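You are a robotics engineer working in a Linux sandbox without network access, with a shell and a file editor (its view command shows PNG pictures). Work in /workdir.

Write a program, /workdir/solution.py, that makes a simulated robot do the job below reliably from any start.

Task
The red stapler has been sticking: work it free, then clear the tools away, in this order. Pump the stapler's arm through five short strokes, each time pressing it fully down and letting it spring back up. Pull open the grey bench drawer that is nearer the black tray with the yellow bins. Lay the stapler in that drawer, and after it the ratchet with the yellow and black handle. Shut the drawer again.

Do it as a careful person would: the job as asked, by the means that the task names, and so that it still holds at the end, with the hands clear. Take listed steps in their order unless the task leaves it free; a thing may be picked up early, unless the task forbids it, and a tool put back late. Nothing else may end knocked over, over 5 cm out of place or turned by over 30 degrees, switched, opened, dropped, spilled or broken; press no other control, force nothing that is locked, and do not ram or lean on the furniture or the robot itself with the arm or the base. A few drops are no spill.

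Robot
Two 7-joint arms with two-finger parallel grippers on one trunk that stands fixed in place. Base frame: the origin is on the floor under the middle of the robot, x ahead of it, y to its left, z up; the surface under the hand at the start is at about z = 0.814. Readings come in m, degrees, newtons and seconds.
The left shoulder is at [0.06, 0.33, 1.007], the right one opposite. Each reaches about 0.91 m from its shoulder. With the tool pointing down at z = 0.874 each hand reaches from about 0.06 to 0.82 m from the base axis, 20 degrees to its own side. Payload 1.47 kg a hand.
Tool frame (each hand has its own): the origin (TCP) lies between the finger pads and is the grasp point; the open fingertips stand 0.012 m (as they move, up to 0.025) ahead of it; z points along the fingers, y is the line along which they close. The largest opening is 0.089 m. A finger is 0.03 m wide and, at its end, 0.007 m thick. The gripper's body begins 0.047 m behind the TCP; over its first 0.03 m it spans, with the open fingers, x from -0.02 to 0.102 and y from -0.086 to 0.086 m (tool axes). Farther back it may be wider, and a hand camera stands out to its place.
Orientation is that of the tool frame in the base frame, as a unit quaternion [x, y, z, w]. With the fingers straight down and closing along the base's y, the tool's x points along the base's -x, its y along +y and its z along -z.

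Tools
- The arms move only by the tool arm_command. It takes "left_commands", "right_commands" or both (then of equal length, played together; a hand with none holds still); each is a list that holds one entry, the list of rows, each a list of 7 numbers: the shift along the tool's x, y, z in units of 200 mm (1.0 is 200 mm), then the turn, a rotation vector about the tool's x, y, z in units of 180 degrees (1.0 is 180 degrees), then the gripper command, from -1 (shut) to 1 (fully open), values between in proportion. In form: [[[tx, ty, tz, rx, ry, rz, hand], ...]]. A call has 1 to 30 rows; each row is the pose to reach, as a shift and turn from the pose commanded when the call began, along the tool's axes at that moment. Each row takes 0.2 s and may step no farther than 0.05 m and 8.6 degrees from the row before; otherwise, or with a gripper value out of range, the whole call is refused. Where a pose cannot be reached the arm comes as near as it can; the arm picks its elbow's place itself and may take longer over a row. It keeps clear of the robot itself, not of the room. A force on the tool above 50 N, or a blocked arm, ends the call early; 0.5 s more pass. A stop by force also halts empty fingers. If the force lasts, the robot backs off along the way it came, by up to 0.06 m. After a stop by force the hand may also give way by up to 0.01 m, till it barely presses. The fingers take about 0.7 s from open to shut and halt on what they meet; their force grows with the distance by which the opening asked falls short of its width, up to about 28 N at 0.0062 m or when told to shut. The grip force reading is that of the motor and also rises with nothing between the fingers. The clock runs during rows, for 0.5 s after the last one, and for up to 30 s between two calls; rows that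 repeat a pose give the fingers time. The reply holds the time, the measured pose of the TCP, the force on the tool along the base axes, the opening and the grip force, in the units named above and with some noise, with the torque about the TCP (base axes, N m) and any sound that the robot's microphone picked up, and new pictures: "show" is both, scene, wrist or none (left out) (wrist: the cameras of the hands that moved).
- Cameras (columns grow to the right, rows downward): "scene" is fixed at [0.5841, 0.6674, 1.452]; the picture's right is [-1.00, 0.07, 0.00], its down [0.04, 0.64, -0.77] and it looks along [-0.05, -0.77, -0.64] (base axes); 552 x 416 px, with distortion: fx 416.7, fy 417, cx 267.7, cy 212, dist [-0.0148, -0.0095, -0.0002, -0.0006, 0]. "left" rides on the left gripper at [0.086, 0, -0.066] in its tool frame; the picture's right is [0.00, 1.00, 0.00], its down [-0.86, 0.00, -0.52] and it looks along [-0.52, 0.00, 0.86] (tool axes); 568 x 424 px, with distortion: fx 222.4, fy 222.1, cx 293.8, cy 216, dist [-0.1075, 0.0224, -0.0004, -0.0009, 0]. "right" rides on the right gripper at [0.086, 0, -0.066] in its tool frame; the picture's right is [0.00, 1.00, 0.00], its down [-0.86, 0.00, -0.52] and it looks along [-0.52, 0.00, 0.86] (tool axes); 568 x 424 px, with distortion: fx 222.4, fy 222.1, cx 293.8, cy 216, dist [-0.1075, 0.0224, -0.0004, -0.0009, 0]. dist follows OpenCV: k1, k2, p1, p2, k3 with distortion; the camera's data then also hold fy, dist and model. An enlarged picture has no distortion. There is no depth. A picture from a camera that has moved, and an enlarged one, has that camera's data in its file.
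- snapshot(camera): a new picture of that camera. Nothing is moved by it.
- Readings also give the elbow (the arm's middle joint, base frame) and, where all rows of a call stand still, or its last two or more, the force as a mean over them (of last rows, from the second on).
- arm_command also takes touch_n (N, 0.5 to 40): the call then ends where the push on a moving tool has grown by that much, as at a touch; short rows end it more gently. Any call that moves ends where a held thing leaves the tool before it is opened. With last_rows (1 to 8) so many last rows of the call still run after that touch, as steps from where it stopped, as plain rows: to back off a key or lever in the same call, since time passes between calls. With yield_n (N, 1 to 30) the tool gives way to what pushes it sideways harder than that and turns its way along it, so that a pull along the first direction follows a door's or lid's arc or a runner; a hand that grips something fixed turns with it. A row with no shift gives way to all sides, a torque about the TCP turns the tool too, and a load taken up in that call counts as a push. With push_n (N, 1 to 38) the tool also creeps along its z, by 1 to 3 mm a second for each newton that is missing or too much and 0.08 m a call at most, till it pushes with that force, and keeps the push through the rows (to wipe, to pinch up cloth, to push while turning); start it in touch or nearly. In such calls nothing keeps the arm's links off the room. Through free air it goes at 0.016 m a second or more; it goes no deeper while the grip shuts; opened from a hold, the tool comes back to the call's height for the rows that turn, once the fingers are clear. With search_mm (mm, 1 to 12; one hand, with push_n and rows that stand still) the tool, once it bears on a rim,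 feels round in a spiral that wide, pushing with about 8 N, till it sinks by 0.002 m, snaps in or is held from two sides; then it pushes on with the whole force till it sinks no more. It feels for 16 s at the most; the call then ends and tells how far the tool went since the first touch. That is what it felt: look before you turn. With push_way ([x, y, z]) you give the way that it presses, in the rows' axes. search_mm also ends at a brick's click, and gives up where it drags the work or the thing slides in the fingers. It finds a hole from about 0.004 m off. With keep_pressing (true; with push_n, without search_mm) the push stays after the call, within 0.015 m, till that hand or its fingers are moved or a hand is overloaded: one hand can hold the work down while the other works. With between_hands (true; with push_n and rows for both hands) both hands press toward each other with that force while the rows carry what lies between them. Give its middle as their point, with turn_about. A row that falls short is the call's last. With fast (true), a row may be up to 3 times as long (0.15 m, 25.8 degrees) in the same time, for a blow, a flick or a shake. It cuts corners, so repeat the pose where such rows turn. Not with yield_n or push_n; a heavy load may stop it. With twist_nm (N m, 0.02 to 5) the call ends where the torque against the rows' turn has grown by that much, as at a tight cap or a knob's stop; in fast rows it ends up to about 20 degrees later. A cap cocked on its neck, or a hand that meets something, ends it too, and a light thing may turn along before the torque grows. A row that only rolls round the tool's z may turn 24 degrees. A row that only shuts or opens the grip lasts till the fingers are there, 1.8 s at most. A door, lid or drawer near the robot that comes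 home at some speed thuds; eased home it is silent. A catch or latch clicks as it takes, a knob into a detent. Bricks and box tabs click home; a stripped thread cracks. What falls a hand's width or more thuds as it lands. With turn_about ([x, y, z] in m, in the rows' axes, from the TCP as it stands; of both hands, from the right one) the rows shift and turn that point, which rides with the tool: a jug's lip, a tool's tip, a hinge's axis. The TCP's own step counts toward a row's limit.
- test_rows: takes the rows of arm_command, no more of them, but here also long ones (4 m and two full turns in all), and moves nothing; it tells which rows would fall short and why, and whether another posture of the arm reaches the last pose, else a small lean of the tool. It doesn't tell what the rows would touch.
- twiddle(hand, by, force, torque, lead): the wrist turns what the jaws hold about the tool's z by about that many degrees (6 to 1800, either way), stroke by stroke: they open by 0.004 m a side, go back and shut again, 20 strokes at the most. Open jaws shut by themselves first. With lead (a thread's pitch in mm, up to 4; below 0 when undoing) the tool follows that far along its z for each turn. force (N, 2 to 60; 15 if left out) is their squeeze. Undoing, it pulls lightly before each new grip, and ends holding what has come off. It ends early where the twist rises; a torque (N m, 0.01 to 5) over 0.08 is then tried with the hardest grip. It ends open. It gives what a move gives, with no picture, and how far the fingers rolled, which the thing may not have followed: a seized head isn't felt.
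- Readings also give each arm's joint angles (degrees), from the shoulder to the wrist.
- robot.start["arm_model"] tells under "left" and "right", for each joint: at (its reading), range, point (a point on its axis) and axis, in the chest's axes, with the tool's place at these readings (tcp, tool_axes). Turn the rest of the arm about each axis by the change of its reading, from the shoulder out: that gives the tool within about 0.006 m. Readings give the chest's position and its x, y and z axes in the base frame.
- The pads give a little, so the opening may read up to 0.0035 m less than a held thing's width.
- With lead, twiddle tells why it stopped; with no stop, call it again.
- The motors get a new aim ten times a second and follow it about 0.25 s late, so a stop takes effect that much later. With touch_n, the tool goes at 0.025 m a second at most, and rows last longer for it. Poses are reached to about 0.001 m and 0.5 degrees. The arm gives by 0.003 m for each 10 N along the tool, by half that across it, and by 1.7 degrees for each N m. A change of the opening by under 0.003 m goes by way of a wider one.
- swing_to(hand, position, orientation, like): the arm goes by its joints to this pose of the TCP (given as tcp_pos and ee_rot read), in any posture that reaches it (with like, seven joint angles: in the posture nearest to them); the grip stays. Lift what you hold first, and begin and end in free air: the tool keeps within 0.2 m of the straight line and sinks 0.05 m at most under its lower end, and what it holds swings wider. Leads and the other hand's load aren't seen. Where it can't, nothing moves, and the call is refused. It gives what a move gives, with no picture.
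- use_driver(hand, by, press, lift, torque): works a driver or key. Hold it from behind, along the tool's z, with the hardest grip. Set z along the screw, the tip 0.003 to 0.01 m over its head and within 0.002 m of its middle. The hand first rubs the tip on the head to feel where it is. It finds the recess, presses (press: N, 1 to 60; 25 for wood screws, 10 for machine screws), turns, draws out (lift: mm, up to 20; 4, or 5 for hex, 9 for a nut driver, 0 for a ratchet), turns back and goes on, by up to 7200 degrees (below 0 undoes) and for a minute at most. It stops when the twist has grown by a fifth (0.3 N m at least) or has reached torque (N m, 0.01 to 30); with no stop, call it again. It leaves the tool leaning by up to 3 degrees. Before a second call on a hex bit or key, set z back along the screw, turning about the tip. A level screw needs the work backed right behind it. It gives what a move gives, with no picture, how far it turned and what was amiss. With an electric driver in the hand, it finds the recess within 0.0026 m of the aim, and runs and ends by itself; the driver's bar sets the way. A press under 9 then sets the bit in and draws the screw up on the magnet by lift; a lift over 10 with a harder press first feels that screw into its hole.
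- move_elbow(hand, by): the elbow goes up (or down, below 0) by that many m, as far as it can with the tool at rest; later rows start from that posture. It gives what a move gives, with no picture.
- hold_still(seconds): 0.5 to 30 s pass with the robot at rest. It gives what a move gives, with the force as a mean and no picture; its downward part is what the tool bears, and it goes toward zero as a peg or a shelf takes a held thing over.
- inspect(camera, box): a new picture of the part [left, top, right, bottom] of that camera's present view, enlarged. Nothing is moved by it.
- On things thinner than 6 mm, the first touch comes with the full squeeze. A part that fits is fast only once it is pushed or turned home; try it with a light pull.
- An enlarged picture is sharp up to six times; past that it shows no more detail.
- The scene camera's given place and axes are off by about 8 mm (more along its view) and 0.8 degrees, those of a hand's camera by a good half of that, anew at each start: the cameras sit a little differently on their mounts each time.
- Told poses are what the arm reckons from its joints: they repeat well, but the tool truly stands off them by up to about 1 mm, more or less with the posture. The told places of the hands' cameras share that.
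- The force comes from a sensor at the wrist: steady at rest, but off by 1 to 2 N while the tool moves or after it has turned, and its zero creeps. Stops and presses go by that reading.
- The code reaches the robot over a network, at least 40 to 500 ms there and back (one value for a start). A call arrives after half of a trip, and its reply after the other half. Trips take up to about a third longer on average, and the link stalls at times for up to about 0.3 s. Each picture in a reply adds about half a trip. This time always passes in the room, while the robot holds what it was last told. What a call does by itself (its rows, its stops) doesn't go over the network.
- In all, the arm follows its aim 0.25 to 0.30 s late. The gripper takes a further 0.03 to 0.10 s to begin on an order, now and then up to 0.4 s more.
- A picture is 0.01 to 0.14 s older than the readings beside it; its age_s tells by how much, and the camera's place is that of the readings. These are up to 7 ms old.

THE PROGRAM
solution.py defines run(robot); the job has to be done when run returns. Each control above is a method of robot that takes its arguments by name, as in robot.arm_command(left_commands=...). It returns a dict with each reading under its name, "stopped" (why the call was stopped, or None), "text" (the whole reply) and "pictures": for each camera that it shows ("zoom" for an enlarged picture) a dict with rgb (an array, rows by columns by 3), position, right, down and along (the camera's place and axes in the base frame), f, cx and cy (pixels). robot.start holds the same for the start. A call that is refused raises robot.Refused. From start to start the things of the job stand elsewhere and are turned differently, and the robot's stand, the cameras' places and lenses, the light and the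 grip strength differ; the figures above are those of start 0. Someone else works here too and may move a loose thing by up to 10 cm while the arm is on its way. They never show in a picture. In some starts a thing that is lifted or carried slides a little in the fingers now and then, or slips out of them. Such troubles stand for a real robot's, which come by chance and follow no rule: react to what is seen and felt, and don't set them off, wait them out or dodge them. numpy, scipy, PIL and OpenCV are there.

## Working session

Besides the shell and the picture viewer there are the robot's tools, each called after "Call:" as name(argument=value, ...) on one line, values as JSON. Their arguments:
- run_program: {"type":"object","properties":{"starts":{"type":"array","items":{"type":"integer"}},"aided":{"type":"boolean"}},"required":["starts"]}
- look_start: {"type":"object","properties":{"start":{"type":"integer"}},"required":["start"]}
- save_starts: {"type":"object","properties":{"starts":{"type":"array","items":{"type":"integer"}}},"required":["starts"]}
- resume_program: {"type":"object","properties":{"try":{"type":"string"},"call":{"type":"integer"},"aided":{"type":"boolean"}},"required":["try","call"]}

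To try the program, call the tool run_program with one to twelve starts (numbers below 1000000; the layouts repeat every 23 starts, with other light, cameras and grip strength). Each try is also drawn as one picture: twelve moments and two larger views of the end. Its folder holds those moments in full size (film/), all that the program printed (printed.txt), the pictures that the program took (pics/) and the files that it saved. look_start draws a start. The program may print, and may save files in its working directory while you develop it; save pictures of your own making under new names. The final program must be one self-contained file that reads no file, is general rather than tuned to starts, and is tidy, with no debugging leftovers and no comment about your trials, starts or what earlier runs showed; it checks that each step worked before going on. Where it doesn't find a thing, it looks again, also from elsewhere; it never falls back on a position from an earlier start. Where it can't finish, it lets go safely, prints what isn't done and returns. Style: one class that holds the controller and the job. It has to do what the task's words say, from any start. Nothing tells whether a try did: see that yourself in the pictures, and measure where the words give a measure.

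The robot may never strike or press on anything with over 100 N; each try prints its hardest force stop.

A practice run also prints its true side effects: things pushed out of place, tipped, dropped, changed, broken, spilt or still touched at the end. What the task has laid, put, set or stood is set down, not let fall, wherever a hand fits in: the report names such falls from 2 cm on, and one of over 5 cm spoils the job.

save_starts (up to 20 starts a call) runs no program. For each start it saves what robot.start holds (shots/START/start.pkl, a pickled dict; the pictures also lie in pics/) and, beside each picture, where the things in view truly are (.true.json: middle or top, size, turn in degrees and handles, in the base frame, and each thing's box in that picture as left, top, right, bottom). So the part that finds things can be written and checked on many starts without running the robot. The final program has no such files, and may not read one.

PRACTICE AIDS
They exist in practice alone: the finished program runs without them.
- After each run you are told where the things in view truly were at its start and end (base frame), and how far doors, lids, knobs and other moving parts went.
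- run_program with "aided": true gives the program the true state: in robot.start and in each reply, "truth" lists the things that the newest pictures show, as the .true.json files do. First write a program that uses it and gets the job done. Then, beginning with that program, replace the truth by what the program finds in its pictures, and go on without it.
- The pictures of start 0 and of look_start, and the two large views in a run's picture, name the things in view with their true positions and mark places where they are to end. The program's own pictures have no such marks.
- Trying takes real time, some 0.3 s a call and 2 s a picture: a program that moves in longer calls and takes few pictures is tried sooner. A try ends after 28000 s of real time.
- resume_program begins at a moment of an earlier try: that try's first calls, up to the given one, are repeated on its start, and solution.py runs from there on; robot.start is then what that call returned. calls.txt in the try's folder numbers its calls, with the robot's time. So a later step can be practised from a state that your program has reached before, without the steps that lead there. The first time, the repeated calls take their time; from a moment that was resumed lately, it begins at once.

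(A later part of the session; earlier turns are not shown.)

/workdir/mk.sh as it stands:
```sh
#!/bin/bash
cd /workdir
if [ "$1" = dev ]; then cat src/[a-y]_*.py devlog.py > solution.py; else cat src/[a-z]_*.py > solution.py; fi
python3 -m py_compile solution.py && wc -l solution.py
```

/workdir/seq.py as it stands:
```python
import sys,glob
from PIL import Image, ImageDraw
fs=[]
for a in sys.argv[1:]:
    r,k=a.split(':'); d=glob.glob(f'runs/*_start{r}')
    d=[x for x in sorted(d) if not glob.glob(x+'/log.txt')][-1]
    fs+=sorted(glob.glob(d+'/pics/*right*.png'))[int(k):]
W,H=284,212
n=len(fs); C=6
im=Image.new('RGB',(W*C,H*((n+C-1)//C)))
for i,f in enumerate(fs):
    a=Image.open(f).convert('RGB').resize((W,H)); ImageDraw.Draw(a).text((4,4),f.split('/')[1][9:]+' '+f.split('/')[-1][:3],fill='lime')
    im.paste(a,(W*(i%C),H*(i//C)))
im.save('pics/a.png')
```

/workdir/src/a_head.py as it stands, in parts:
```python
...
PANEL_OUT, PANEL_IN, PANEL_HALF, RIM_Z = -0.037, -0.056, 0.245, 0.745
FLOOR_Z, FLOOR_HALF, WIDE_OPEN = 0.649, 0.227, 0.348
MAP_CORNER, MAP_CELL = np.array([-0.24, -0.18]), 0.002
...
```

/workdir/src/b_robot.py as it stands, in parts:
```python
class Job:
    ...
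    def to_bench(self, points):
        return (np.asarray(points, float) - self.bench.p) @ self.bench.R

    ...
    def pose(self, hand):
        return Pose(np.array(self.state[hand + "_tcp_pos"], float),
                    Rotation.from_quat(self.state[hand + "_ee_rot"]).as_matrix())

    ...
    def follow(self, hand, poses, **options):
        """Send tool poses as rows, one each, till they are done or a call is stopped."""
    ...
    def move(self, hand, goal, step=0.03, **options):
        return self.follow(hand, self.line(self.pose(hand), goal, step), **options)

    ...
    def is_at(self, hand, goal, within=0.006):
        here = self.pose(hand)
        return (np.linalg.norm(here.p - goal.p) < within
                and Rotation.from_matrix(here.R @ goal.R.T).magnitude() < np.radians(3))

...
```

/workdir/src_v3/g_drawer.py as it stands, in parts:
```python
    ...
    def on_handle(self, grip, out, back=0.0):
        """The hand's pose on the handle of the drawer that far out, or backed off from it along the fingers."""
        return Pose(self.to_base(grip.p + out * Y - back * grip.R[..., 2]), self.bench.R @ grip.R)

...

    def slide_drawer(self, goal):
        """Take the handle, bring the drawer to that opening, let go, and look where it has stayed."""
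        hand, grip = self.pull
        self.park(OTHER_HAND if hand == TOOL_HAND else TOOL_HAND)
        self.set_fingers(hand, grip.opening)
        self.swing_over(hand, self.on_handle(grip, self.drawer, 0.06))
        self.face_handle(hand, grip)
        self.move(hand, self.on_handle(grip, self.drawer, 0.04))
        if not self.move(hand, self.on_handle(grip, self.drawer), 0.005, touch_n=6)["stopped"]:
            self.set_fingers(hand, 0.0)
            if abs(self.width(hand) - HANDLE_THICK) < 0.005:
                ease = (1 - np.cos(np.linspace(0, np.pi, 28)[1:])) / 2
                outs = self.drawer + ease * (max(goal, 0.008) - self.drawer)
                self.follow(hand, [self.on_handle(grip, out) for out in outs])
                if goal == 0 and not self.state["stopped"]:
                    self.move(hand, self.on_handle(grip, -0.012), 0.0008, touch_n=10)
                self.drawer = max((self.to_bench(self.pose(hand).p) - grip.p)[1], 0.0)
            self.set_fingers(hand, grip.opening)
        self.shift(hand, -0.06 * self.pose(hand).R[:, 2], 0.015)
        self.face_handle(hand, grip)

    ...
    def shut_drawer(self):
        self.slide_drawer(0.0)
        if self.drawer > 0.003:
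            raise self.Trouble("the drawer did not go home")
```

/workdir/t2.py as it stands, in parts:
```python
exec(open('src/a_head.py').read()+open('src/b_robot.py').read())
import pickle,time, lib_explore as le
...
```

```bash
cd /workdir && grep -n "handle\|slide_drawer\|fit_bench\|TROUBLE" runs/031_start308/log.txt | cut -c1-230; echo; for d in runs/0*/log.txt; do grep -h "shut_drawer/slide_drawer" $d | grep "n2[0-9] \|n1[0-9] \|n3[0-9] " | tail -2 | sed 's/ M\[[^]]*\]//; s/ q\[[^]]*\]//; s/  */ /g; s/shut_drawer.slide_drawer//' | cut -c1-110 | tr '\n' '|' | sed "s#^#$(dirname $d | cut -c6-) #"; echo; done | grep . | tail -50
```

```text
4:   fit_bench 121 [0.727  0.1554 0.    ] 135.26 [-0.0001 -0.     -0.001  -0.0035  0.0003  0.    ]
8:   fit_bench 342 [0.7332 0.161  0.    ] 135.01 [-0.0055 -0.0026 -0.0001  0.0006 -0.001   0.0032]
48:36 t58.6 l slide_drawer/set_fingers n2 [-0.0313  0.5387  1.1071] F[-0.2, -0.1, -0.3] M[-0.1, -0.06, -0.1] w0.0323 q[-37, -28, 1, 120, 1, 88, -1] 
49:37 t60.7 l slide_drawer/swing_over n0 [-0.0005  0.0493  1.0362] F[0.1, -0.2, -0.3] M[-0.19, -0.01, -0.09] w0.0323 q[9, 12, -3, 106, 61, 35, 7] 
50:38 t62.2 l slide_drawer/swing_over n4 [0.0007 0.0517 0.9264] F[-0.1, 0.0, 0.1] M[-0.19, 0.0, -0.07] w0.0323 q[6, 21, 1, 110, 79, 28, -13] 
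51:39 t64.4 l slide_drawer/swing_over n7 [0.0009 0.0512 0.7417] F[-0.1, -0.2, 0.1] M[-0.16, 0.03, -0.07] w0.0323 q[3, 44, 5, 102, 105, 27, -47] 
52:40 t65.7 l face_handle/travel n3 [-0.0008  0.0508  0.7428] F[-0.1, 0.1, 0.1] M[-0.19, 0.02, -0.1] w0.0323 q[3, 44, 5, 102, 105, 27, -47] 
53:   handle 11 0.007500000000000062 {} was 0.0 true 0.0
54:42 t66.9 l open_drawer/slide_drawer n1 [-0.0005  0.0344  0.7291] F[-0.2, -0.2, -0.2] M[-0.18, -0.01, -0.06] w0.0323 q[4, 47, 5, 98, 106, 26, -47] 
55:43 t69.2 l open_drawer/slide_drawer n8 [0.0005 0.0052 0.7039] F[0.1, -0.1, -0.1] M[0.0, -0.01, 0.0] w0.0323 q[6, 54, 5, 90, 106, 25, -46] 
56:44 t70.4 l slide_drawer/set_fingers n2 [0.0017 0.0046 0.7052] F[1.5, -0.9, 2.4] M[-0.05, 0.02, 0.02] w0.0116 q[6, 54, 5, 90, 105, 24, -44] 
57:45 t76.5 l open_drawer/slide_drawer n27 [0.0016 0.3506 0.7052] F[4.2, -1.3, 8.0] M[-0.34, 0.16, 0.13] w0.0116 q[-20, 31, -9, 136, 97, 52, -72] 
58:46 t78.6 l slide_drawer/set_fingers n2 [0.0016 0.3506 0.7052] F[-0.2, -0.2, 0.2] M[0.04, -0.02, 0.04] w0.0323 q[-20, 31, -9, 136, 97, 52, -72] 
59:47 t80.1 l slide_drawer/shift n4 [-0.0006  0.399   0.7415] F[0.1, 0.1, -0.1] M[-0.01, -0.01, -0.02] w0.0323 q[-22, 22, -14, 141, 87, 54, -69] 
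60:48 t81.4 l face_handle/travel n3 [0.0002 0.3969 0.7416] F[-0.1, -0.1, -0.2] M[0.0, -0.03, 0.0] w0.0323 q[-22, 23, -13, 141, 88, 54, -68] 
61:   handle 12 0.3489623456506169 {'left': np.float64(0.007500000000000062)} was 0.34596234565061684 true 0.346
128:98 t198.2 l slide_drawer/set_fingers n2 [-0.0305  0.5385  1.1079] F[0.0, -0.1, -0.6] M[0.1, -0.03, 0.0] w0.0323 q[-32, -28, -2, 120, -1, 88, 1] 
129:99 t200.2 l slide_drawer/swing_over n0 [-0.0003  0.3966  1.036 ] F[-0.2, -0.3, -0.2] M[0.01, -0.04, 0.04] w0.0323 q[-38, -21, -1, 138, 54, 69, -18] 
130:100 t201.7 l slide_drawer/swing_over n4 [0.0003 0.3967 0.9264] F[-0.1, 0.3, -0.4] M[-0.06, -0.04, -0.03] w0.0323 q[-36, -10, -2, 145, 63, 58, -34] 
131:101 t203.7 l slide_drawer/swing_over n7 [0.0005 0.396  0.7415] F[0.3, -0.1, -0.5] M[-0.03, -0.01, -0.02] w0.0323 q[-34, 22, -1, 141, 85, 50, -68] 
132:102 t205.0 l face_handle/travel n3 [-0.0007  0.3967  0.7428] F[0.2, 0.0, -0.4] M[-0.03, -0.02, -0.02] w0.0323 q[-34, 22, -1, 141, 85, 50, -68] 
133:   handle 23 0.3494623456506169 {'left': np.float64(0.007500000000000062)} was 0.34596234565061684 true 0.346
134:104 t206.1 l shut_drawer/slide_drawer n1 [-0.0005  0.3809  0.729 ] F[0.0, -0.1, -0.2] M[-0.01, 0.0, -0.01] w0.0323 q[-33, 25, 0, 140, 89, 48, -69] 
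135:105 t208.4 l shut_drawer/slide_drawer n8 [-0.0002  0.3503  0.7041] F[0.0, 0.1, -0.2] M[-0.03, -0.02, 0.0] w0.0323 q[-32, 30, 4, 136, 94, 45, -73] 
136:106 t209.9 l slide_drawer/set_fingers n2 [0.0001 0.3499 0.7045] F[1.0, -1.3, 2.1] M[-0.04, -0.01, 0.16] w0.0116 q[-32, 30, 4, 136, 94, 45, -72] 
137:107 t215.9 l shut_drawer/slide_drawer n27 [-0.0001  0.0152  0.7047] F[-4.5, 1.6, 4.2] M[-0.04, 0.0, 0.19] w0.0116 q[-2, 54, 16, 92, 103, 19, -49] 
138:108 t220.7 l shut_drawer/slide_drawer n29 [-0.      0.0037  0.7045] F[-1.9, 0.3, 3.7] M[-0.12, 0.13, -0.07] w0.0116 q[-1, 56, 16, 89, 101, 18, -47] STOP stopped in row 20 (left hand): touch
139:109 t222.1 l slide_drawer/set_fingers n2 [0.     0.0036 0.7034] F[0.0, -0.4, 0.0] M[0.04, 0.0, 0.03] w0.0323 q[-1, 56, 15, 89, 101, 18, -47] 
140:110 t223.6 l slide_drawer/shift n4 [0.0001 0.0502 0.7412] F[-0.4, -0.4, -0.4] M[0.01, -0.07, 0.06] w0.0323 q[-6, 45, 16, 102, 102, 21, -49] 
141:111 t224.9 l face_handle/travel n3 [-0.0002  0.0503  0.7427] F[-0.2, -0.2, 0.0] M[0.02, -0.02, 0.03] w0.0323 q[-6, 45, 16, 102, 103, 22, -50] 
142:   handle 24 0.008000000000000063 {'left': np.float64(0.007500000000000062)} was 0.0 true 0.0

010_start30 95 t204.4 l  n27 [-0.0006 0.0123 0.7043] F[-4.5, 1.5, 0.8] w0.0115 |96 t208.4 l  n25 [-0.0007 0.0039 0.7043] F[-1.1, 0.8, 0.1] w0.0115 heard: thud STOP stopped in row 17 (left ha|
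010_start31 96 t219.8 l  n27 [0.0006 0.0141 0.7038] F[-0.3, 4.7, -0.1] w0.0115 |97 t224.2 l  n27 [0.0006 0.006 0.7037] F[-1.0, 2.2, -0.2] w0.0115 STOP stopped in row 18 (left hand): touch|
010_start32 95 t203.3 l  n27 [0.0001 0.0152 0.7046] F[-3.0, 2.4, 3.6] w0.0115 |96 t208.1 l  n29 [-0. 0.0031 0.7046] F[-1.8, 1.0, 3.2] w0.0115 STOP stopped in row 21 (left hand): touch|
010_start34 97 t247.5 l  n27 [-0.0002 0.0137 0.7039] F[-2.7, 2.2, 2.9] w0.0115 |98 t251.9 l  n27 [-0.0003 0.004 0.7037] F[-1.2, 0.1, 2.1] w0.0115 STOP stopped in row 17 (left hand): touch|
010_start35 109 t242.1 l  n27 [-0.0001 0.0144 0.7037] F[-2.3, 2.6, 1.0] w0.0115 |110 t246.7 l  n28 [-0.0005 0.0025 0.7037] F[-0.8, 0.7, -0.1] w0.0115 STOP stopped in row 20 (left hand): touch|
010_start43 239 t469.0 l  n11 [-0.0248 0.2772 0.7464] F[0.0, 0.3, -0.2] w0.032 |269 t511.6 l  n10 [-0.0247 0.2775 0.7467] F[0.0, 0.0, 0.1] w0.032 |
012_start37 98 t205.1 l  n27 [0.0007 0.015 0.7049] F[-2.0, 3.7, 2.7] w0.0115 |99 t209.4 l  n28 [0.0008 0.0032 0.705 ] F[-0.4, 0.8, 1.6] w0.0115 STOP stopped in row 19 (left hand): touch|
012_start38 95 t214.3 l  n27 [-0.0005 0.0128 0.7031] F[-3.1, 2.2, 0.4] w0.0115 |96 t217.7 l  n26 [-0.0005 0.0055 0.7031] F[-2.3, 2.3, 0.1] w0.0115 STOP stopped in row 14 (left hand): touch|
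012_start39 95 t217.7 l  n27 [0.0006 0.016 0.7032] F[-1.0, 4.9, 0.0] w0.0115 |96 t222.6 l  n30 [0.0006 0.0039 0.703 ] F[-0.3, 1.6, 0.0] w0.0115 STOP stopped in row 21 (left hand): touch|
012_start40 107 t257.3 l  n27 [0.0015 0.0151 0.7035] F[-1.9, 3.7, 1.3] w0.0115 |108 t262.5 l  n29 [0.0016 0.005 0.7035] F[-0.2, 1.4, 0.2] w0.0115 heard: thud STOP stopped in row 22 (left han|
012_start41 99 t217.5 l  n27 [0.0019 0.0161 0.7032] F[-1.1, 5.0, 0.0] w0.0115 |100 t222.4 l  n30 [0.0018 0.0055 0.7032] F[-0.5, 1.0, 0.0] w0.0115 STOP stopped in row 21 (left hand): touch|
012_start42 94 t209.2 l  n27 [0.0003 0.0148 0.7036] F[-2.8, 3.7, 2.9] w0.0115 |95 t214.2 l  n28 [0.0003 0.0033 0.7036] F[1.5, 2.1, 0.0] w0.0115 STOP stopped in row 22 (left hand): touch|
012_start43 114 t249.2 r  n27 [-0.0003 0.0127 0.7052] F[-4.1, 0.7, 0.0] w0.0115 |115 t254.1 r  n28 [-0.0001 0.0027 0.7053] F[-0.7, 0.9, 0.2] w0.0115 STOP stopped in row 21 (right hand): touch|
013_start3 98 t228.8 l  n27 [-0.0007 0.0134 0.7031] F[-4.1, 2.0, 1.0] w0.0115 |99 t233.0 l  n27 [-0.0007 0.0047 0.7029] F[-0.9, -0.2, -0.2] w0.0115 STOP stopped in row 17 (left hand): touch|
013_start43 124 t266.9 r  n27 [-0. 0.014 0.7051] F[-4.2, -0.3, 2.0] w0.0115 |125 t272.1 r  n29 [0. 0.0031 0.7052] F[0.0, 2.1, 0.2] w0.0115 STOP stopped in row 22 (right hand): touch|
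013_start45 130 t285.5 r  n27 [-0.0006 0.0129 0.7049] F[-2.9, 2.9, 0.2] w0.0116 |131 t290.9 r  n28 [-0.0004 0.0045 0.7048] F[-1.6, 0.8, 1.8] w0.0116 STOP stopped in row 23 (right hand): touch|
015_start0 88 t300.9 l  n27 [0.0002 0.0143 0.7038] F[-3.5, 2.3, 3.5] w0.0115 |89 t305.3 l  n28 [0.0001 0.0045 0.7038] F[0.2, 1.3, 0.4] w0.0115 STOP stopped in row 19 (left hand): touch|
016_start1 105 t222.5 l  n27 [0.0002 0.0141 0.7035] F[-1.7, 4.1, 0.2] w0.0116 |106 t226.8 l  n27 [-0.0001 0.0038 0.7035] F[-1.9, 3.3, 0.2] w0.0116 STOP stopped in row 18 (left hand): touch|
016_start2 90 t214.3 l  n27 [0.0012 0.0163 0.7038] F[-1.1, 4.5, 3.2] w0.0115 |91 t219.7 l  n30 [0.0011 0.0028 0.7041] F[0.4, 0.6, 1.5] w0.0115 STOP stopped in row 22 (left hand): touch|
016_start4 140 t335.1 l  n27 [0.0005 0.014 0.7034] F[-2.8, 2.2, 0.2] w0.0115 |141 t339.6 l  n27 [0.0005 0.0039 0.7033] F[-0.1, 1.8, -0.2] w0.0115 STOP stopped in row 19 (left hand): touch|
016_start5 114 t221.2 l  n27 [0.0008 0.0102 0.7029] F[5.6, 0.3, -0.8] w0.0118 |115 t224.8 l  n23 [0.0008 0.0059 0.7029] F[-1.6, 2.0, 0.1] w0.0118 STOP stopped in row 15 (left hand): touch|
016_start6 112 t252.1 l  n27 [-0.0003 0.0149 0.7045] F[-3.3, 3.1, 3.9] w0.0115 |113 t257.1 l  n28 [-0.0002 0.0023 0.7045] F[-1.9, 0.8, 3.2] w0.0115 heard: thud STOP stopped in row 22 (left h|
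016_start7 132 t279.9 l  n27 [0.0245 0.0154 0.704 ] F[-5.1, 0.8, 4.4] w0.0118 |133 t284.8 l  n29 [0.0246 0.0023 0.7043] F[-3.1, -0.3, 4.0] w0.0118 STOP stopped in row 21 (left hand): touch|
017_start36 114 t252.5 r  n27 [-0.0004 0.0142 0.7055] F[-2.4, 3.4, 2.6] w0.0115 |115 t257.7 r  n29 [-0.0004 0.0035 0.7053] F[-0.5, 0.2, 0.0] w0.0115 STOP stopped in row 22 (right hand): touch|
017_start56 113 t235.0 r  n27 [-0.0022 0.013 0.7049] F[-3.3, -4.4, 1.3] w0.0117 |114 t239.9 r  n28 [-0.0022 0.0029 0.7049] F[-2.6, -2.8, 1.6] w0.0117 STOP stopped in row 21 (right hand): touc|
017_start59 111 t277.7 r  n27 [-0.0002 0.0153 0.7048] F[-2.6, 3.5, -0.3] w0.0116 |112 t284.3 r  n30 [-0.0003 0.0017 0.705 ] F[-0.7, 0.2, 0.4] w0.0116 STOP stopped in row 28 (right hand): touch|
017_start66 141 t285.9 r  n27 [-0.001 0.0143 0.705 ] F[-4.2, -1.9, -0.4] w0.0116 |142 t291.1 r  n30 [-0.001 0.0017 0.705 ] F[-2.1, -2.0, 0.7] w0.0116 STOP stopped in row 23 (right hand): touch|
017_start68 123 t257.2 r  n27 [0.0263 0.0162 0.7047] F[-2.8, 3.5, 0.1] w0.0117 |124 t263.4 r  n30 [0.0264 0.0027 0.7046] F[-0.2, 0.6, 0.0] w0.0117 STOP stopped in row 27 (right hand): touch|
017_start79 110 t239.2 r  n27 [-0.0013 0.0147 0.705 ] F[-4.7, 0.7, 0.2] w0.0117 |111 t244.7 r  n30 [-0.0014 0.0035 0.7052] F[-0.6, 1.7, 0.0] w0.0117 STOP stopped in row 22 (right hand): touch|
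020_start100 107 t243.5 l  n27 [-0.0003 0.0133 0.7032] F[-4.0, 0.8, 0.5] w0.0115 |108 t247.7 l  n26 [-0.0001 0.0056 0.7033] F[-1.5, 0.1, 0.0] w0.0115 heard: thud STOP stopped in row 17 (left h|
020_start101 107 t225.7 l  n27 [0.001 0.0142 0.7038] F[-2.7, 3.4, 2.3] w0.0115 |108 t230.5 l  n28 [0.0011 0.0036 0.7035] F[-0.4, 1.9, 1.7] w0.0115 STOP stopped in row 20 (left hand): touch|
020_start102 119 t209.0 r  n27 [-0.0015 0.0146 0.7051] F[-4.2, 0.4, 1.0] w0.0116 |120 t213.9 r  n30 [-0.0015 0.0034 0.7049] F[0.0, 1.7, 0.1] w0.0116 STOP stopped in row 22 (right hand): touch|
020_start103 109 t228.9 l  n27 [-0.0003 0.0152 0.7041] F[-4.8, 0.8, 5.4] w0.0115 |110 t233.4 l  n29 [-0.0003 0.0047 0.704 ] F[-1.6, -0.4, 2.7] w0.0115 heard: thud STOP stopped in row 19 (left |
020_start104 106 t211.0 l  n27 [0.0001 0.0142 0.7039] F[-2.2, 3.6, -0.1] w0.0116 |107 t215.2 l  n28 [0.0004 0.0052 0.704 ] F[2.2, 0.9, -0.1] w0.0116 STOP stopped in row 18 (left hand): touch|
020_start105 128 t243.8 r  n27 [-0.0002 0.0152 0.7053] F[-4.8, 1.4, 3.1] w0.0116 |129 t250.0 r  n30 [0. 0.0021 0.7055] F[-1.2, -0.9, 2.8] w0.0116 STOP stopped in row 27 (right hand): touch|
020_start106 107 t213.3 l  n27 [0.0004 0.0152 0.703 ] F[-0.5, 4.7, -0.1] w0.0116 |108 t217.5 l  n29 [0.0006 0.0058 0.703 ] F[0.5, 2.0, 0.0] w0.0116 STOP stopped in row 18 (left hand): touch|
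020_start107 122 t262.5 l  n27 [0. 0.0141 0.7039] F[-1.4, 4.8, 0.9] w0.0115 |123 t267.2 l  n27 [-0. 0.0037 0.7038] F[-0.4, 2.7, 0.2] w0.0115 STOP stopped in row 20 (left hand): touch|
020_start108 103 t236.8 l  n27 [0.0005 0.0145 0.7021] F[-1.7, 4.3, -0.1] w0.0116 |104 t241.5 l  n28 [0.0006 0.0054 0.7019] F[-1.2, 2.0, -0.1] w0.0116 STOP stopped in row 19 (left hand): touch|
020_start109 108 t209.8 l  n27 [-0.0005 0.0145 0.7036] F[-2.6, 3.4, 0.0] w0.0116 |109 t214.7 l  n28 [-0.0006 0.0028 0.7035] F[-1.2, 1.3, -0.2] w0.0116 heard: thud STOP stopped in row 21 (left |
020_start110 134 t262.6 l  n27 [-0.0001 0.0154 0.7038] F[-5.4, 1.0, 5.3] w0.0115 |135 t267.4 l  n29 [-0. 0.0037 0.7037] F[0.2, -0.6, 2.3] w0.0115 STOP stopped in row 21 (left hand): touch|
020_start111 106 t203.8 l  n27 [-0.0006 0.0125 0.7035] F[-3.8, 1.9, -0.1] w0.0115 |107 t207.8 l  n25 [-0.0006 0.004 0.7036] F[-2.6, 1.7, 0.2] w0.0115 STOP stopped in row 17 (left hand): touch|
022_start203 105 t226.5 l  n27 [-0.0015 0.0139 0.7044] F[-5.4, 1.1, 5.8] w0.0117 |106 t230.8 l  n27 [-0.0015 0.0038 0.7042] F[-0.9, -1.6, 2.8] w0.0117 STOP stopped in row 18 (left hand): touch|
022_start211 115 t232.2 l  n27 [0.0003 0.0139 0.7032] F[-2.0, 4.3, 0.0] w0.0115 |116 t236.0 l  n27 [0.0003 0.0065 0.7034] F[1.1, 2.5, -0.5] w0.0115 STOP stopped in row 16 (left hand): touch|
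023_start103 107 t229.4 l  n27 [0.0003 0.0137 0.7034] F[-1.1, 4.0, -2.2] w0.0115 |108 t234.3 l  n27 [0.0002 0.0043 0.7034] F[-2.4, 3.1, 0.0] w0.0115 STOP stopped in row 21 (left hand): touch|
023_start107 114 t246.8 l  n27 [0.0008 0.0148 0.7039] F[-2.1, 4.3, 5.2] w0.0115 |115 t251.8 l  n28 [0.0008 0.0032 0.7038] F[0.4, -0.1, 1.0] w0.0115 STOP stopped in row 21 (left hand): touch|
023_start109 107 t205.3 l  n27 [0.0003 0.0151 0.7033] F[-2.1, 3.8, -0.6] w0.0116 |108 t210.3 l  n29 [0.0003 0.0035 0.7032] F[0.0, 2.1, 0.0] w0.0116 heard: thud STOP stopped in row 22 (left han|
023_start203 105 t225.3 l  n27 [-0.001 0.0151 0.7042] F[-4.5, 1.6, 4.2] w0.0117 |106 t230.4 l  n29 [-0.0012 0.0035 0.704 ] F[-2.8, -0.4, 3.4] w0.0117 heard: thud STOP stopped in row 21 (left |
025_start218 146 t315.1 l  n27 [-0.0001 0.0139 0.7039] F[-2.5, 3.9, 0.3] w0.0116 |147 t319.4 l  n27 [0.0002 0.0046 0.7036] F[-2.4, 3.0, 0.2] w0.0116 STOP stopped in row 17 (left hand): touch|
026_start218 81 t338.6 l  n27 [0.0001 0.0143 0.7045] F[-3.4, 2.5, 4.0] w0.0116 |82 t342.9 l  n28 [0.0002 0.0053 0.7047] F[-1.1, 1.5, 2.0] w0.0116 STOP stopped in row 17 (left hand): touch|
031_start308 107 t215.9 l  n27 [-0.0001 0.0152 0.7047] F[-4.5, 1.6, 4.2] w0.0116 |108 t220.7 l  n29 [-0. 0.0037 0.7045] F[-1.9, 0.3, 3.7] w0.0116 STOP stopped in row 20 (left hand): touch|
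```

```bash
cd /workdir && python3 - <<'E'
import glob,re,numpy as np
D=[];B=[];O=[]
for f in sorted(glob.glob('runs/0*/log.txt')):
    L=[l for l in open(f) if l.startswith('   handle')]
    for l in L:
        m=re.match(r"\s+handle \d+ (\S+) \{'\w+': np.float64\((\S+)\)\} was (\S+) true (\S+)",l)
        if not m:
            if 'None' in l: print(f,l.strip())
            continue
        if m[1]=='None' or m[4]=='None': print(f,l.strip()); continue
        r,b,w,t=map(float,m.groups())
        if t<0.02: D.append((round(1000*(r-b-t),1),f[5:-8],round(w*1000,1))); B.append(b)
        else: O.append(r-b-t)
print(len(D),sorted(D)[:6],sorted(D)[-6:]); print(np.std([d[0] for d in D]))
print('bias',np.round(1000*np.sort(B),1)); print('open',np.round(1000*np.percentile(O,[0,5,50,95,100]),1))
E
```

```text
runs/009_start24/log.txt handle 11 0.009500000000000064 None was 0.0 true 0.0
runs/009_start25/log.txt handle 11 0.007000000000000062 None was 0.0 true 0.0
runs/009_start27/log.txt handle 11 0.008000000000000063 None was 0.0 true 0.0
runs/009_start33/log.txt handle 11 -0.0004999999999999449 None was 0.0 true 0.0
runs/009_start44/log.txt handle 11 0.008500000000000063 None was 0.0 true 0.0
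runs/010_start28/log.txt handle 11 0.007500000000000062 None was 0.0 true 0.0
runs/010_start29/log.txt handle 11 0.0035000000000000586 None was 0.0 true 0.0
runs/010_start30/log.txt handle 11 -0.003999999999999948 None was 0.0 true 0.0
runs/010_start31/log.txt handle 11 0.012000000000000066 None was 0.0 true 0.0
runs/010_start32/log.txt handle 11 0.010500000000000065 None was 0.0 true 0.0
runs/010_start34/log.txt handle 11 0.009500000000000064 None was 0.0 true 0.0
runs/010_start35/log.txt handle 11 -0.002999999999999947 None was 0.0 true 0.0
runs/010_start43/log.txt handle 23 0.000500000000000056 None was 0.0 true 0.0
runs/010_start43/log.txt handle 24 None 0.000500000000000056 was 0.244864557947157 true 0.2455
runs/010_start43/log.txt handle 36 None 0.000500000000000056 was 0.244864557947157 true 0.2454
runs/010_start43/log.txt handle 38 None 0.000500000000000056 was 0.244864557947157 true 0.2454
runs/010_start43/log.txt handle 40 None 0.000500000000000056 was 0.244864557947157 true 0.2454
runs/010_start43/log.txt handle 42 None 0.000500000000000056 was 0.244864557947157 true 0.2454
runs/010_start43/log.txt handle 44 None 0.000500000000000056 was 0.244864557947157 true 0.2454
runs/010_start43/log.txt handle 46 None 0.000500000000000056 was 0.244864557947157 true 0.2454
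46 [(-3.1, '012_start38', 0.9), (-1.5, '012_start37', 0.0), (-1.0, '012_start39', 0.0), (-0.9, '013_start3', 0.1), (-0.6, '012_start40', 0.4), (-0.6, '012_start41', 0.9)] [(0.5, '031_start308', 0.0), (0.6, '020_start103', 0.1), (0.9, '022_start211', 1.9), (1.0, '015_start0', 0.0), (3.0, '023_start103', 0.0), (4.0, '016_start5', 1.5)]
1.002946980903196
bias [-12.   -9.   -5.5  -3.5  -3.   -3.   -2.5  -1.5  -0.5  -0.5  -0.5  -0.5
  -0.5   0.    0.    0.5   0.5   0.5   0.5   1.    1.5   1.5   2.    3.
   3.    4.    5.    5.5   5.5   5.5   5.5   6.5   7.    7.5   7.5   7.5
   8.5   9.    9.5   9.5  10.   10.5  10.5  11.   12.   14. ]
open [-5.5 -4.5  0.1  4.2  9.1]
```

```bash
cd /workdir && python3 - <<'E'
p='src/g_drawer.py'; s=open(p).read()
s=s.replace('''    def slide_drawer(self, goal):
''','''    def push_home(self, hand, grip):
        """Ease the drawer on by its handle till a further push gains nothing; tells whether it came to that."""
        for force in (10, 13, 13):
            before = self.pose(hand)
            stopped = self.move(hand, self.on_handle(grip, -0.016), 0.0008, touch_n=force)["stopped"]
            if stopped and self.is_at(hand, before, 0.001):
                return True
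        return False

    def slide_drawer(self, goal):
''')
s=s.replace('''                outs = self.drawer + ease * (max(goal, 0.008) - self.drawer)
                self.follow(hand, [self.on_handle(grip, out) for out in outs])
                if goal == 0 and not self.state["stopped"]:
                    self.move(hand, self.on_handle(grip, -0.012), 0.0008, touch_n=10)
                self.drawer = max((self.to_bench(self.pose(hand).p) - grip.p)[1], 0.0)
''','''                outs = self.drawer + ease * (max(goal, min(self.drawer, NEARLY_SHUT)) - self.drawer)
                stopped = self.follow(hand, [self.on_handle(grip, out) for out in outs])["stopped"]
                on_stop = goal == 0 and not stopped and self.push_home(hand, grip)
                out = (self.to_bench(self.pose(hand).p) - grip.p)[1]
                self.drawer = 0.0 if on_stop and out < NEARLY_SHUT else max(out, 0.001)
''')
s=s.replace('''        if self.drawer > 0.003:
''','''        if self.drawer > 0:
''')
open(p,'w').write(s)
p='src/a_head.py'; s=open(p).read()
s=s.replace('FLOOR_Z, FLOOR_HALF, WIDE_OPEN = 0.649, 0.227, 0.348','FLOOR_Z, FLOOR_HALF, NEARLY_SHUT, WIDE_OPEN = 0.649, 0.227, 0.008, 0.348')
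open(p,'w').write(s)
E
sed -n 50,100p src/g_drawer.py; python3 seq.py 304:4
```

```text
                return

    def push_home(self, hand, grip):
        """Ease the drawer on by its handle till a further push gains nothing; tells whether it came to that."""
        for force in (10, 13, 13):
            before = self.pose(hand)
            stopped = self.move(hand, self.on_handle(grip, -0.016), 0.0008, touch_n=force)["stopped"]
            if stopped and self.is_at(hand, before, 0.001):
                return True
        return False

    def slide_drawer(self, goal):
        """Take the handle, bring the drawer to that opening, let go, and look where it has stayed."""
        hand, grip = self.pull
        self.park(OTHER_HAND if hand == TOOL_HAND else TOOL_HAND)
        self.set_fingers(hand, grip.opening)
        self.swing_over(hand, self.on_handle(grip, self.drawer, 0.06))
        self.face_handle(hand, grip)
        self.move(hand, self.on_handle(grip, self.drawer, 0.04))
        if not self.move(hand, self.on_handle(grip, self.drawer), 0.005, touch_n=6)["stopped"]:
            self.set_fingers(hand, 0.0)
            if abs(self.width(hand) - HANDLE_THICK) < 0.005:
                ease = (1 - np.cos(np.linspace(0, np.pi, 28)[1:])) / 2
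                outs = self.drawer + ease * (max(goal, min(self.drawer, NEARLY_SHUT)) - self.drawer)
                stopped = self.follow(hand, [self.on_handle(grip, out) for out in outs])["stopped"]
                on_stop = goal == 0 and not stopped and self.push_home(hand, grip)
                out = (self.to_bench(self.pose(hand).p) - grip.p)[1]
                self.drawer = 0.0 if on_stop and out < NEARLY_SHUT else max(out, 0.001)
            self.set_fingers(hand, grip.opening)
        self.shift(hand, -0.06 * self.pose(hand).R[:, 2], 0.015)
        self.face_handle(hand, grip)

    def open_drawer(self):
        _, hand, grip, widest = min((self.plan_pull(hand) for hand in self.arms), key=lambda plan: plan[0])
        if widest < 0.18:
            raise self.Trouble("the drawer can't be pulled far enough from here")
        self.pull = hand, grip
        self.slide_drawer(widest)
        if self.drawer < widest - 0.025:
            raise self.Trouble("the drawer did not come far enough out")
        self.park(hand)

    def shut_drawer(self):
        self.slide_drawer(0.0)
        if self.drawer > 0:
            raise self.Trouble("the drawer did not go home")
```

View /workdir/pics/a.png

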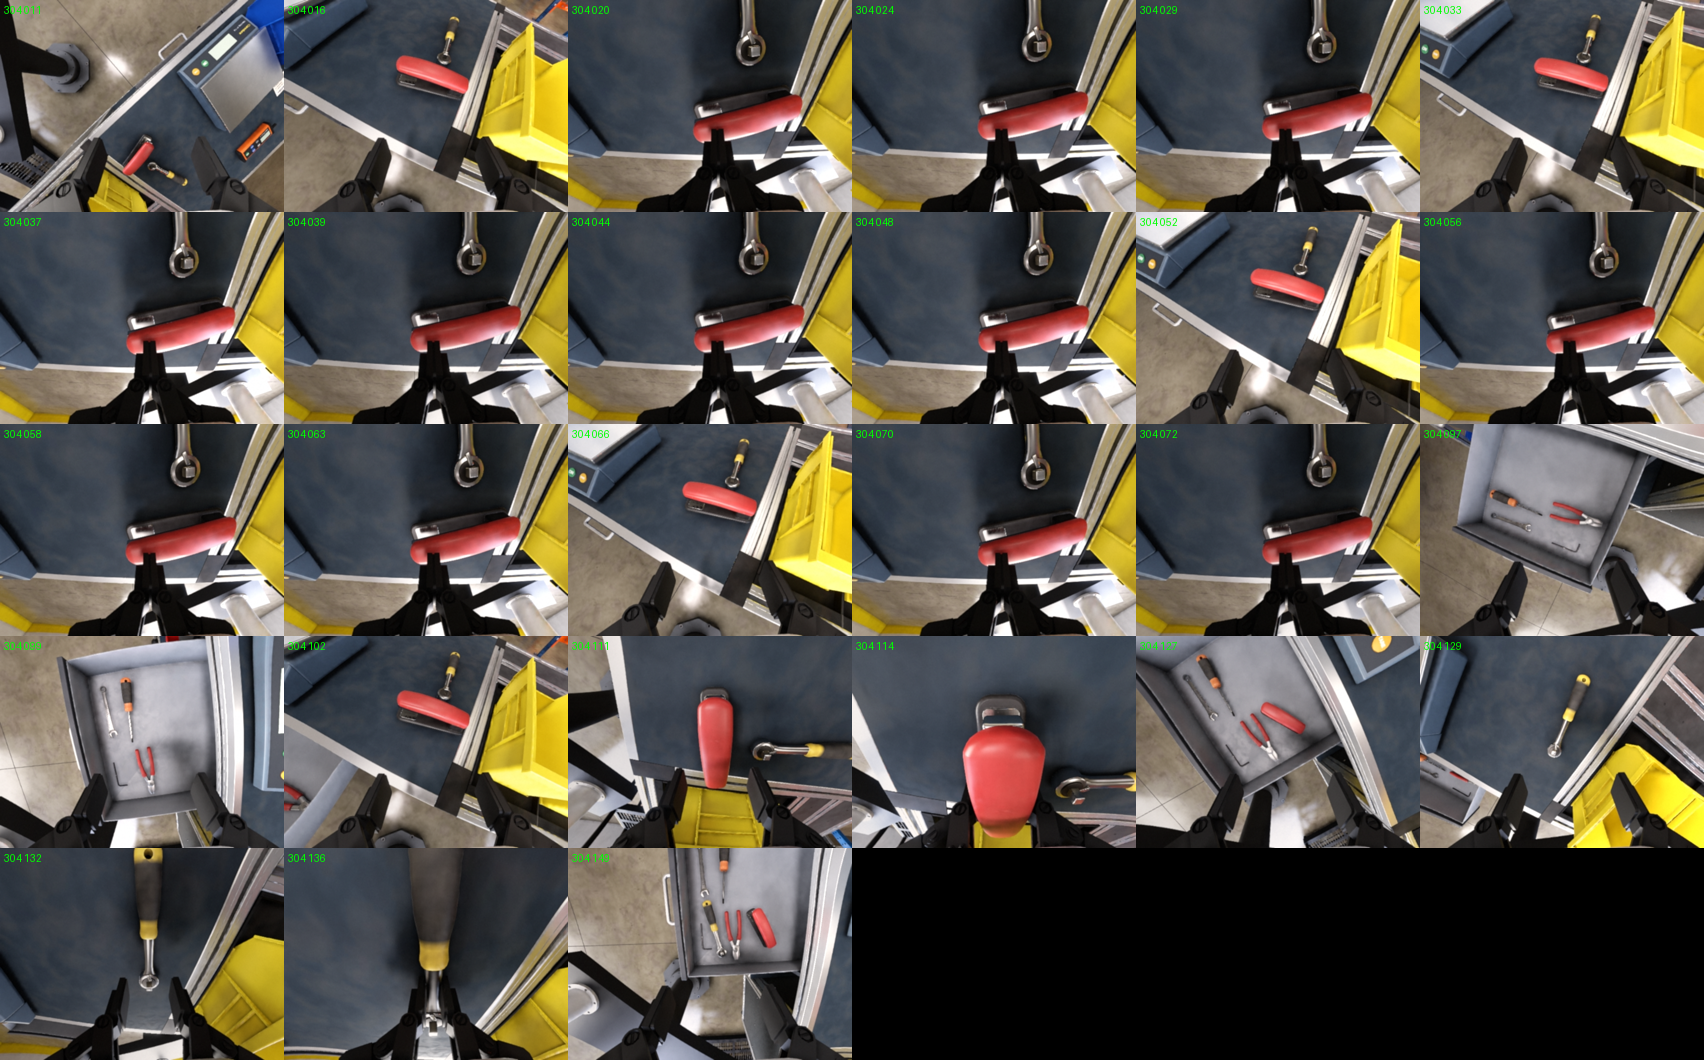

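```bash
cd /workdir && sed -n 10,58p runs/029_start304/calls.txt | awk '{printf "%s:%s(%.1f) ", $1, substr($4,1,4), $2-p; p=$2}'; echo; python3 seq.py 300:13 302:13 305:13
```

```text
10:swin(23.4) 11:arm_(1.4) 12:arm_(0.7) 13:snap(0.1) 14:arm_(1.9) 15:arm_(2.6) 16:snap(0.0) 17:arm_(1.8) 18:arm_(1.1) 19:arm_(1.2) 20:snap(0.0) 21:arm_(1.8) 22:arm_(1.0) 23:arm_(1.1) 24:snap(0.1) 25:arm_(2.9) 26:arm_(1.7) 27:snap(0.1) 28:arm_(1.9) 29:arm_(2.6) 30:snap(0.0) 31:arm_(1.4) 32:snap(0.1) 33:arm_(1.7) 34:arm_(1.0) 35:arm_(1.2) 36:snap(0.1) 37:arm_(1.7) 38:arm_(1.0) 39:arm_(1.2) 40:snap(0.1) 41:arm_(3.0) 42:arm_(1.6) 43:snap(0.1) 44:arm_(2.0) 45:arm_(2.6) 46:snap(0.0) 47:arm_(1.3) 48:snap(0.1) 49:arm_(1.7) 50:arm_(1.0) 51:arm_(1.2) 52:snap(0.0) 53:arm_(2.9) 54:arm_(1.6) 55:snap(0.1) 56:arm_(2.0) 57:arm_(2.6) 58:snap(0.1) 
```

View /workdir/pics/a.png

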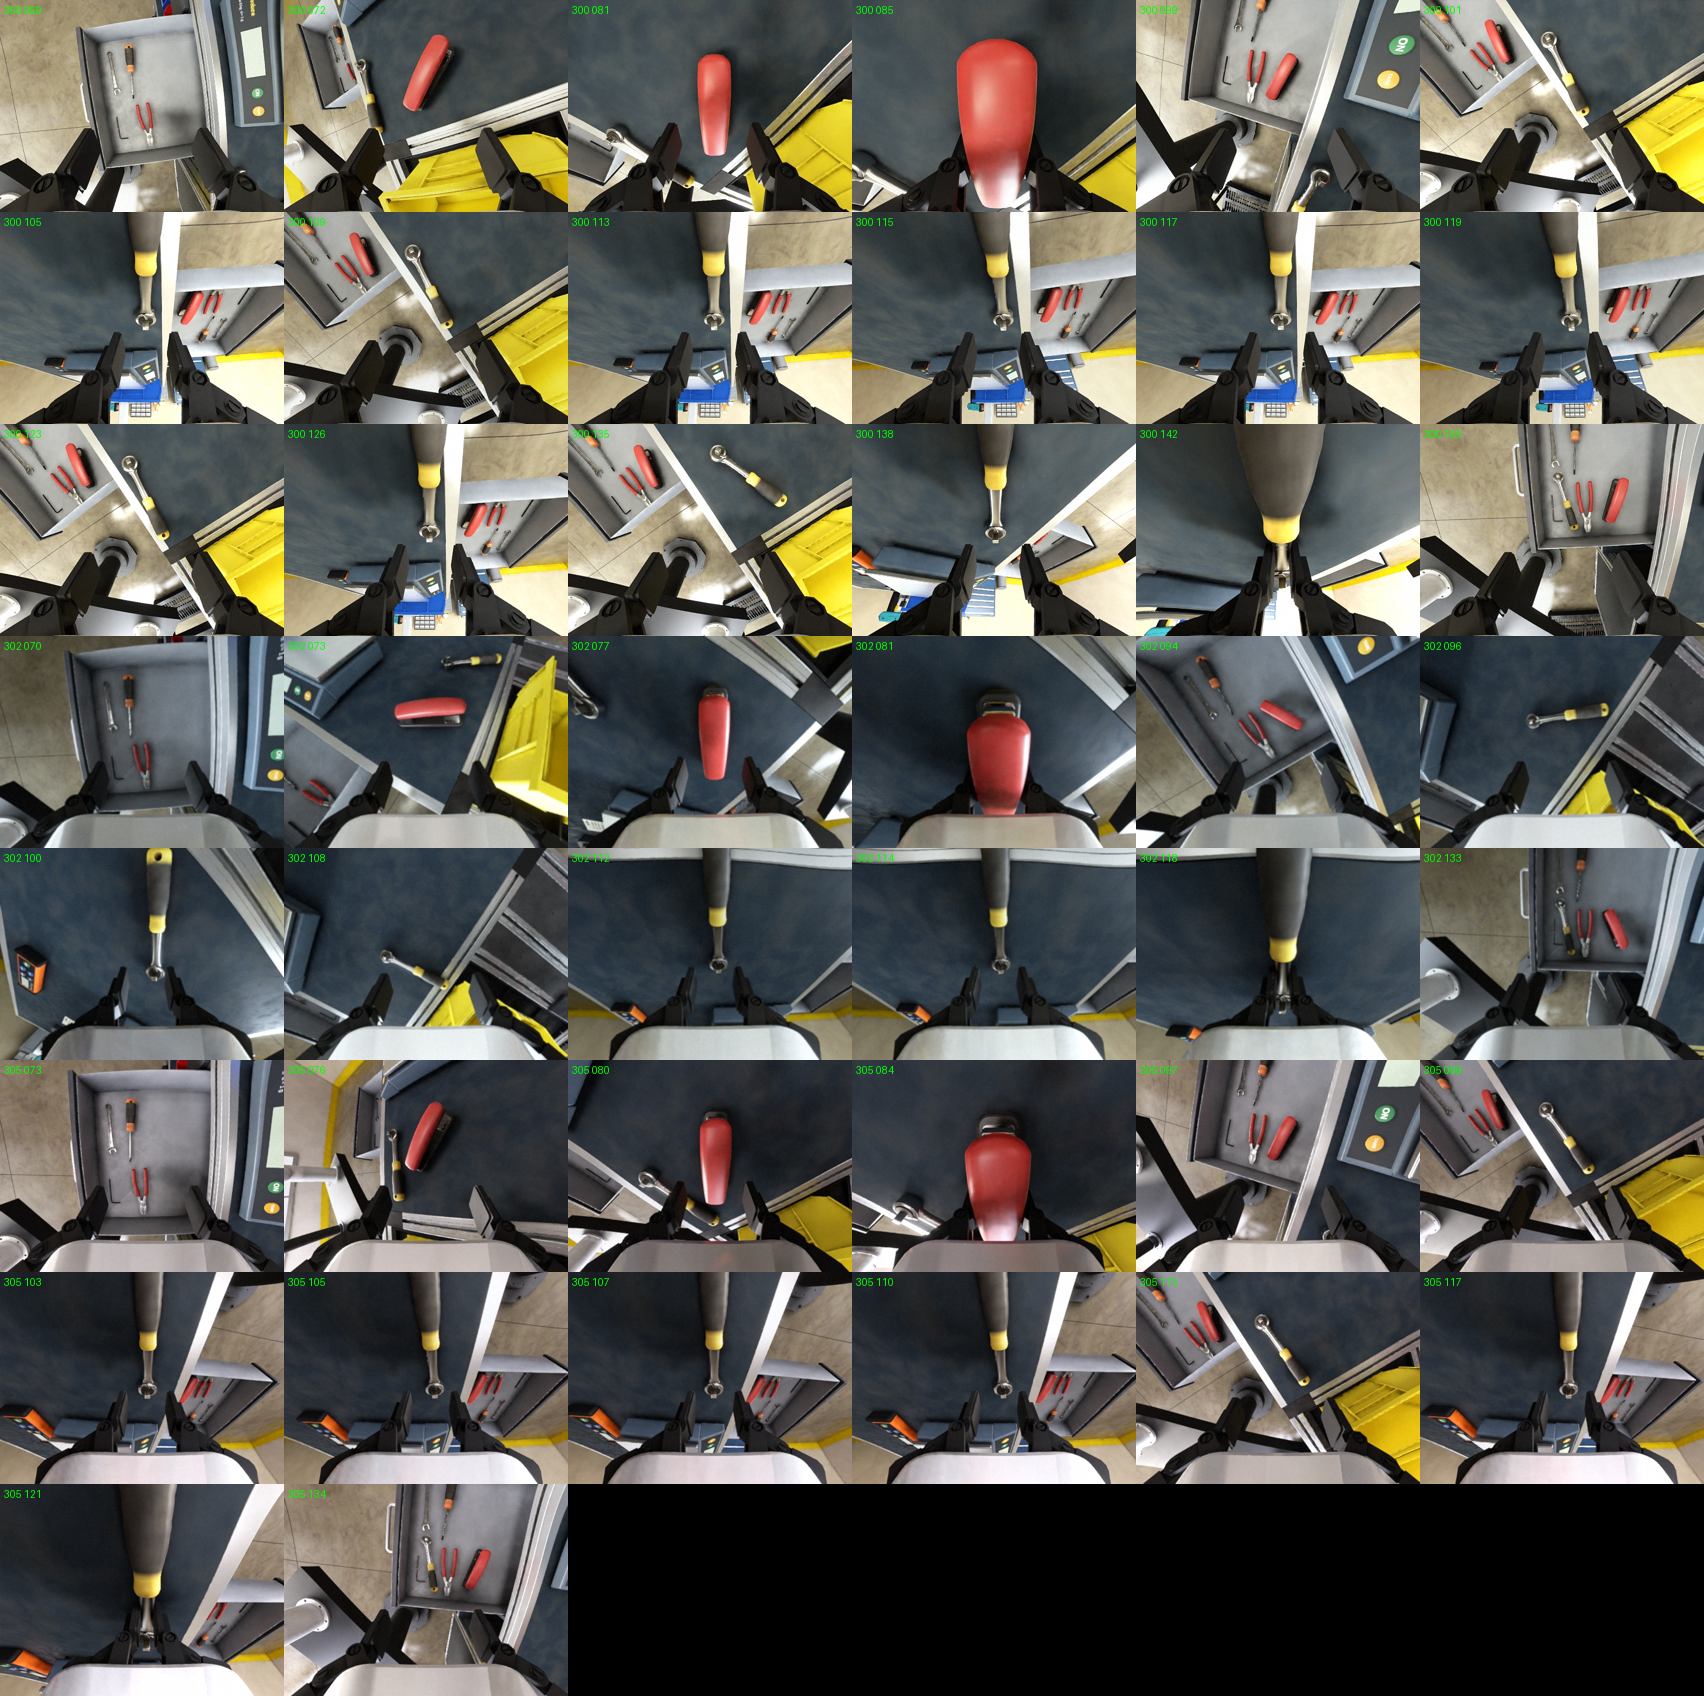

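```bash
cd /workdir && ./mk.sh dev; python3 seq.py 309:4 311:4
```

```text
1316 solution.py
```

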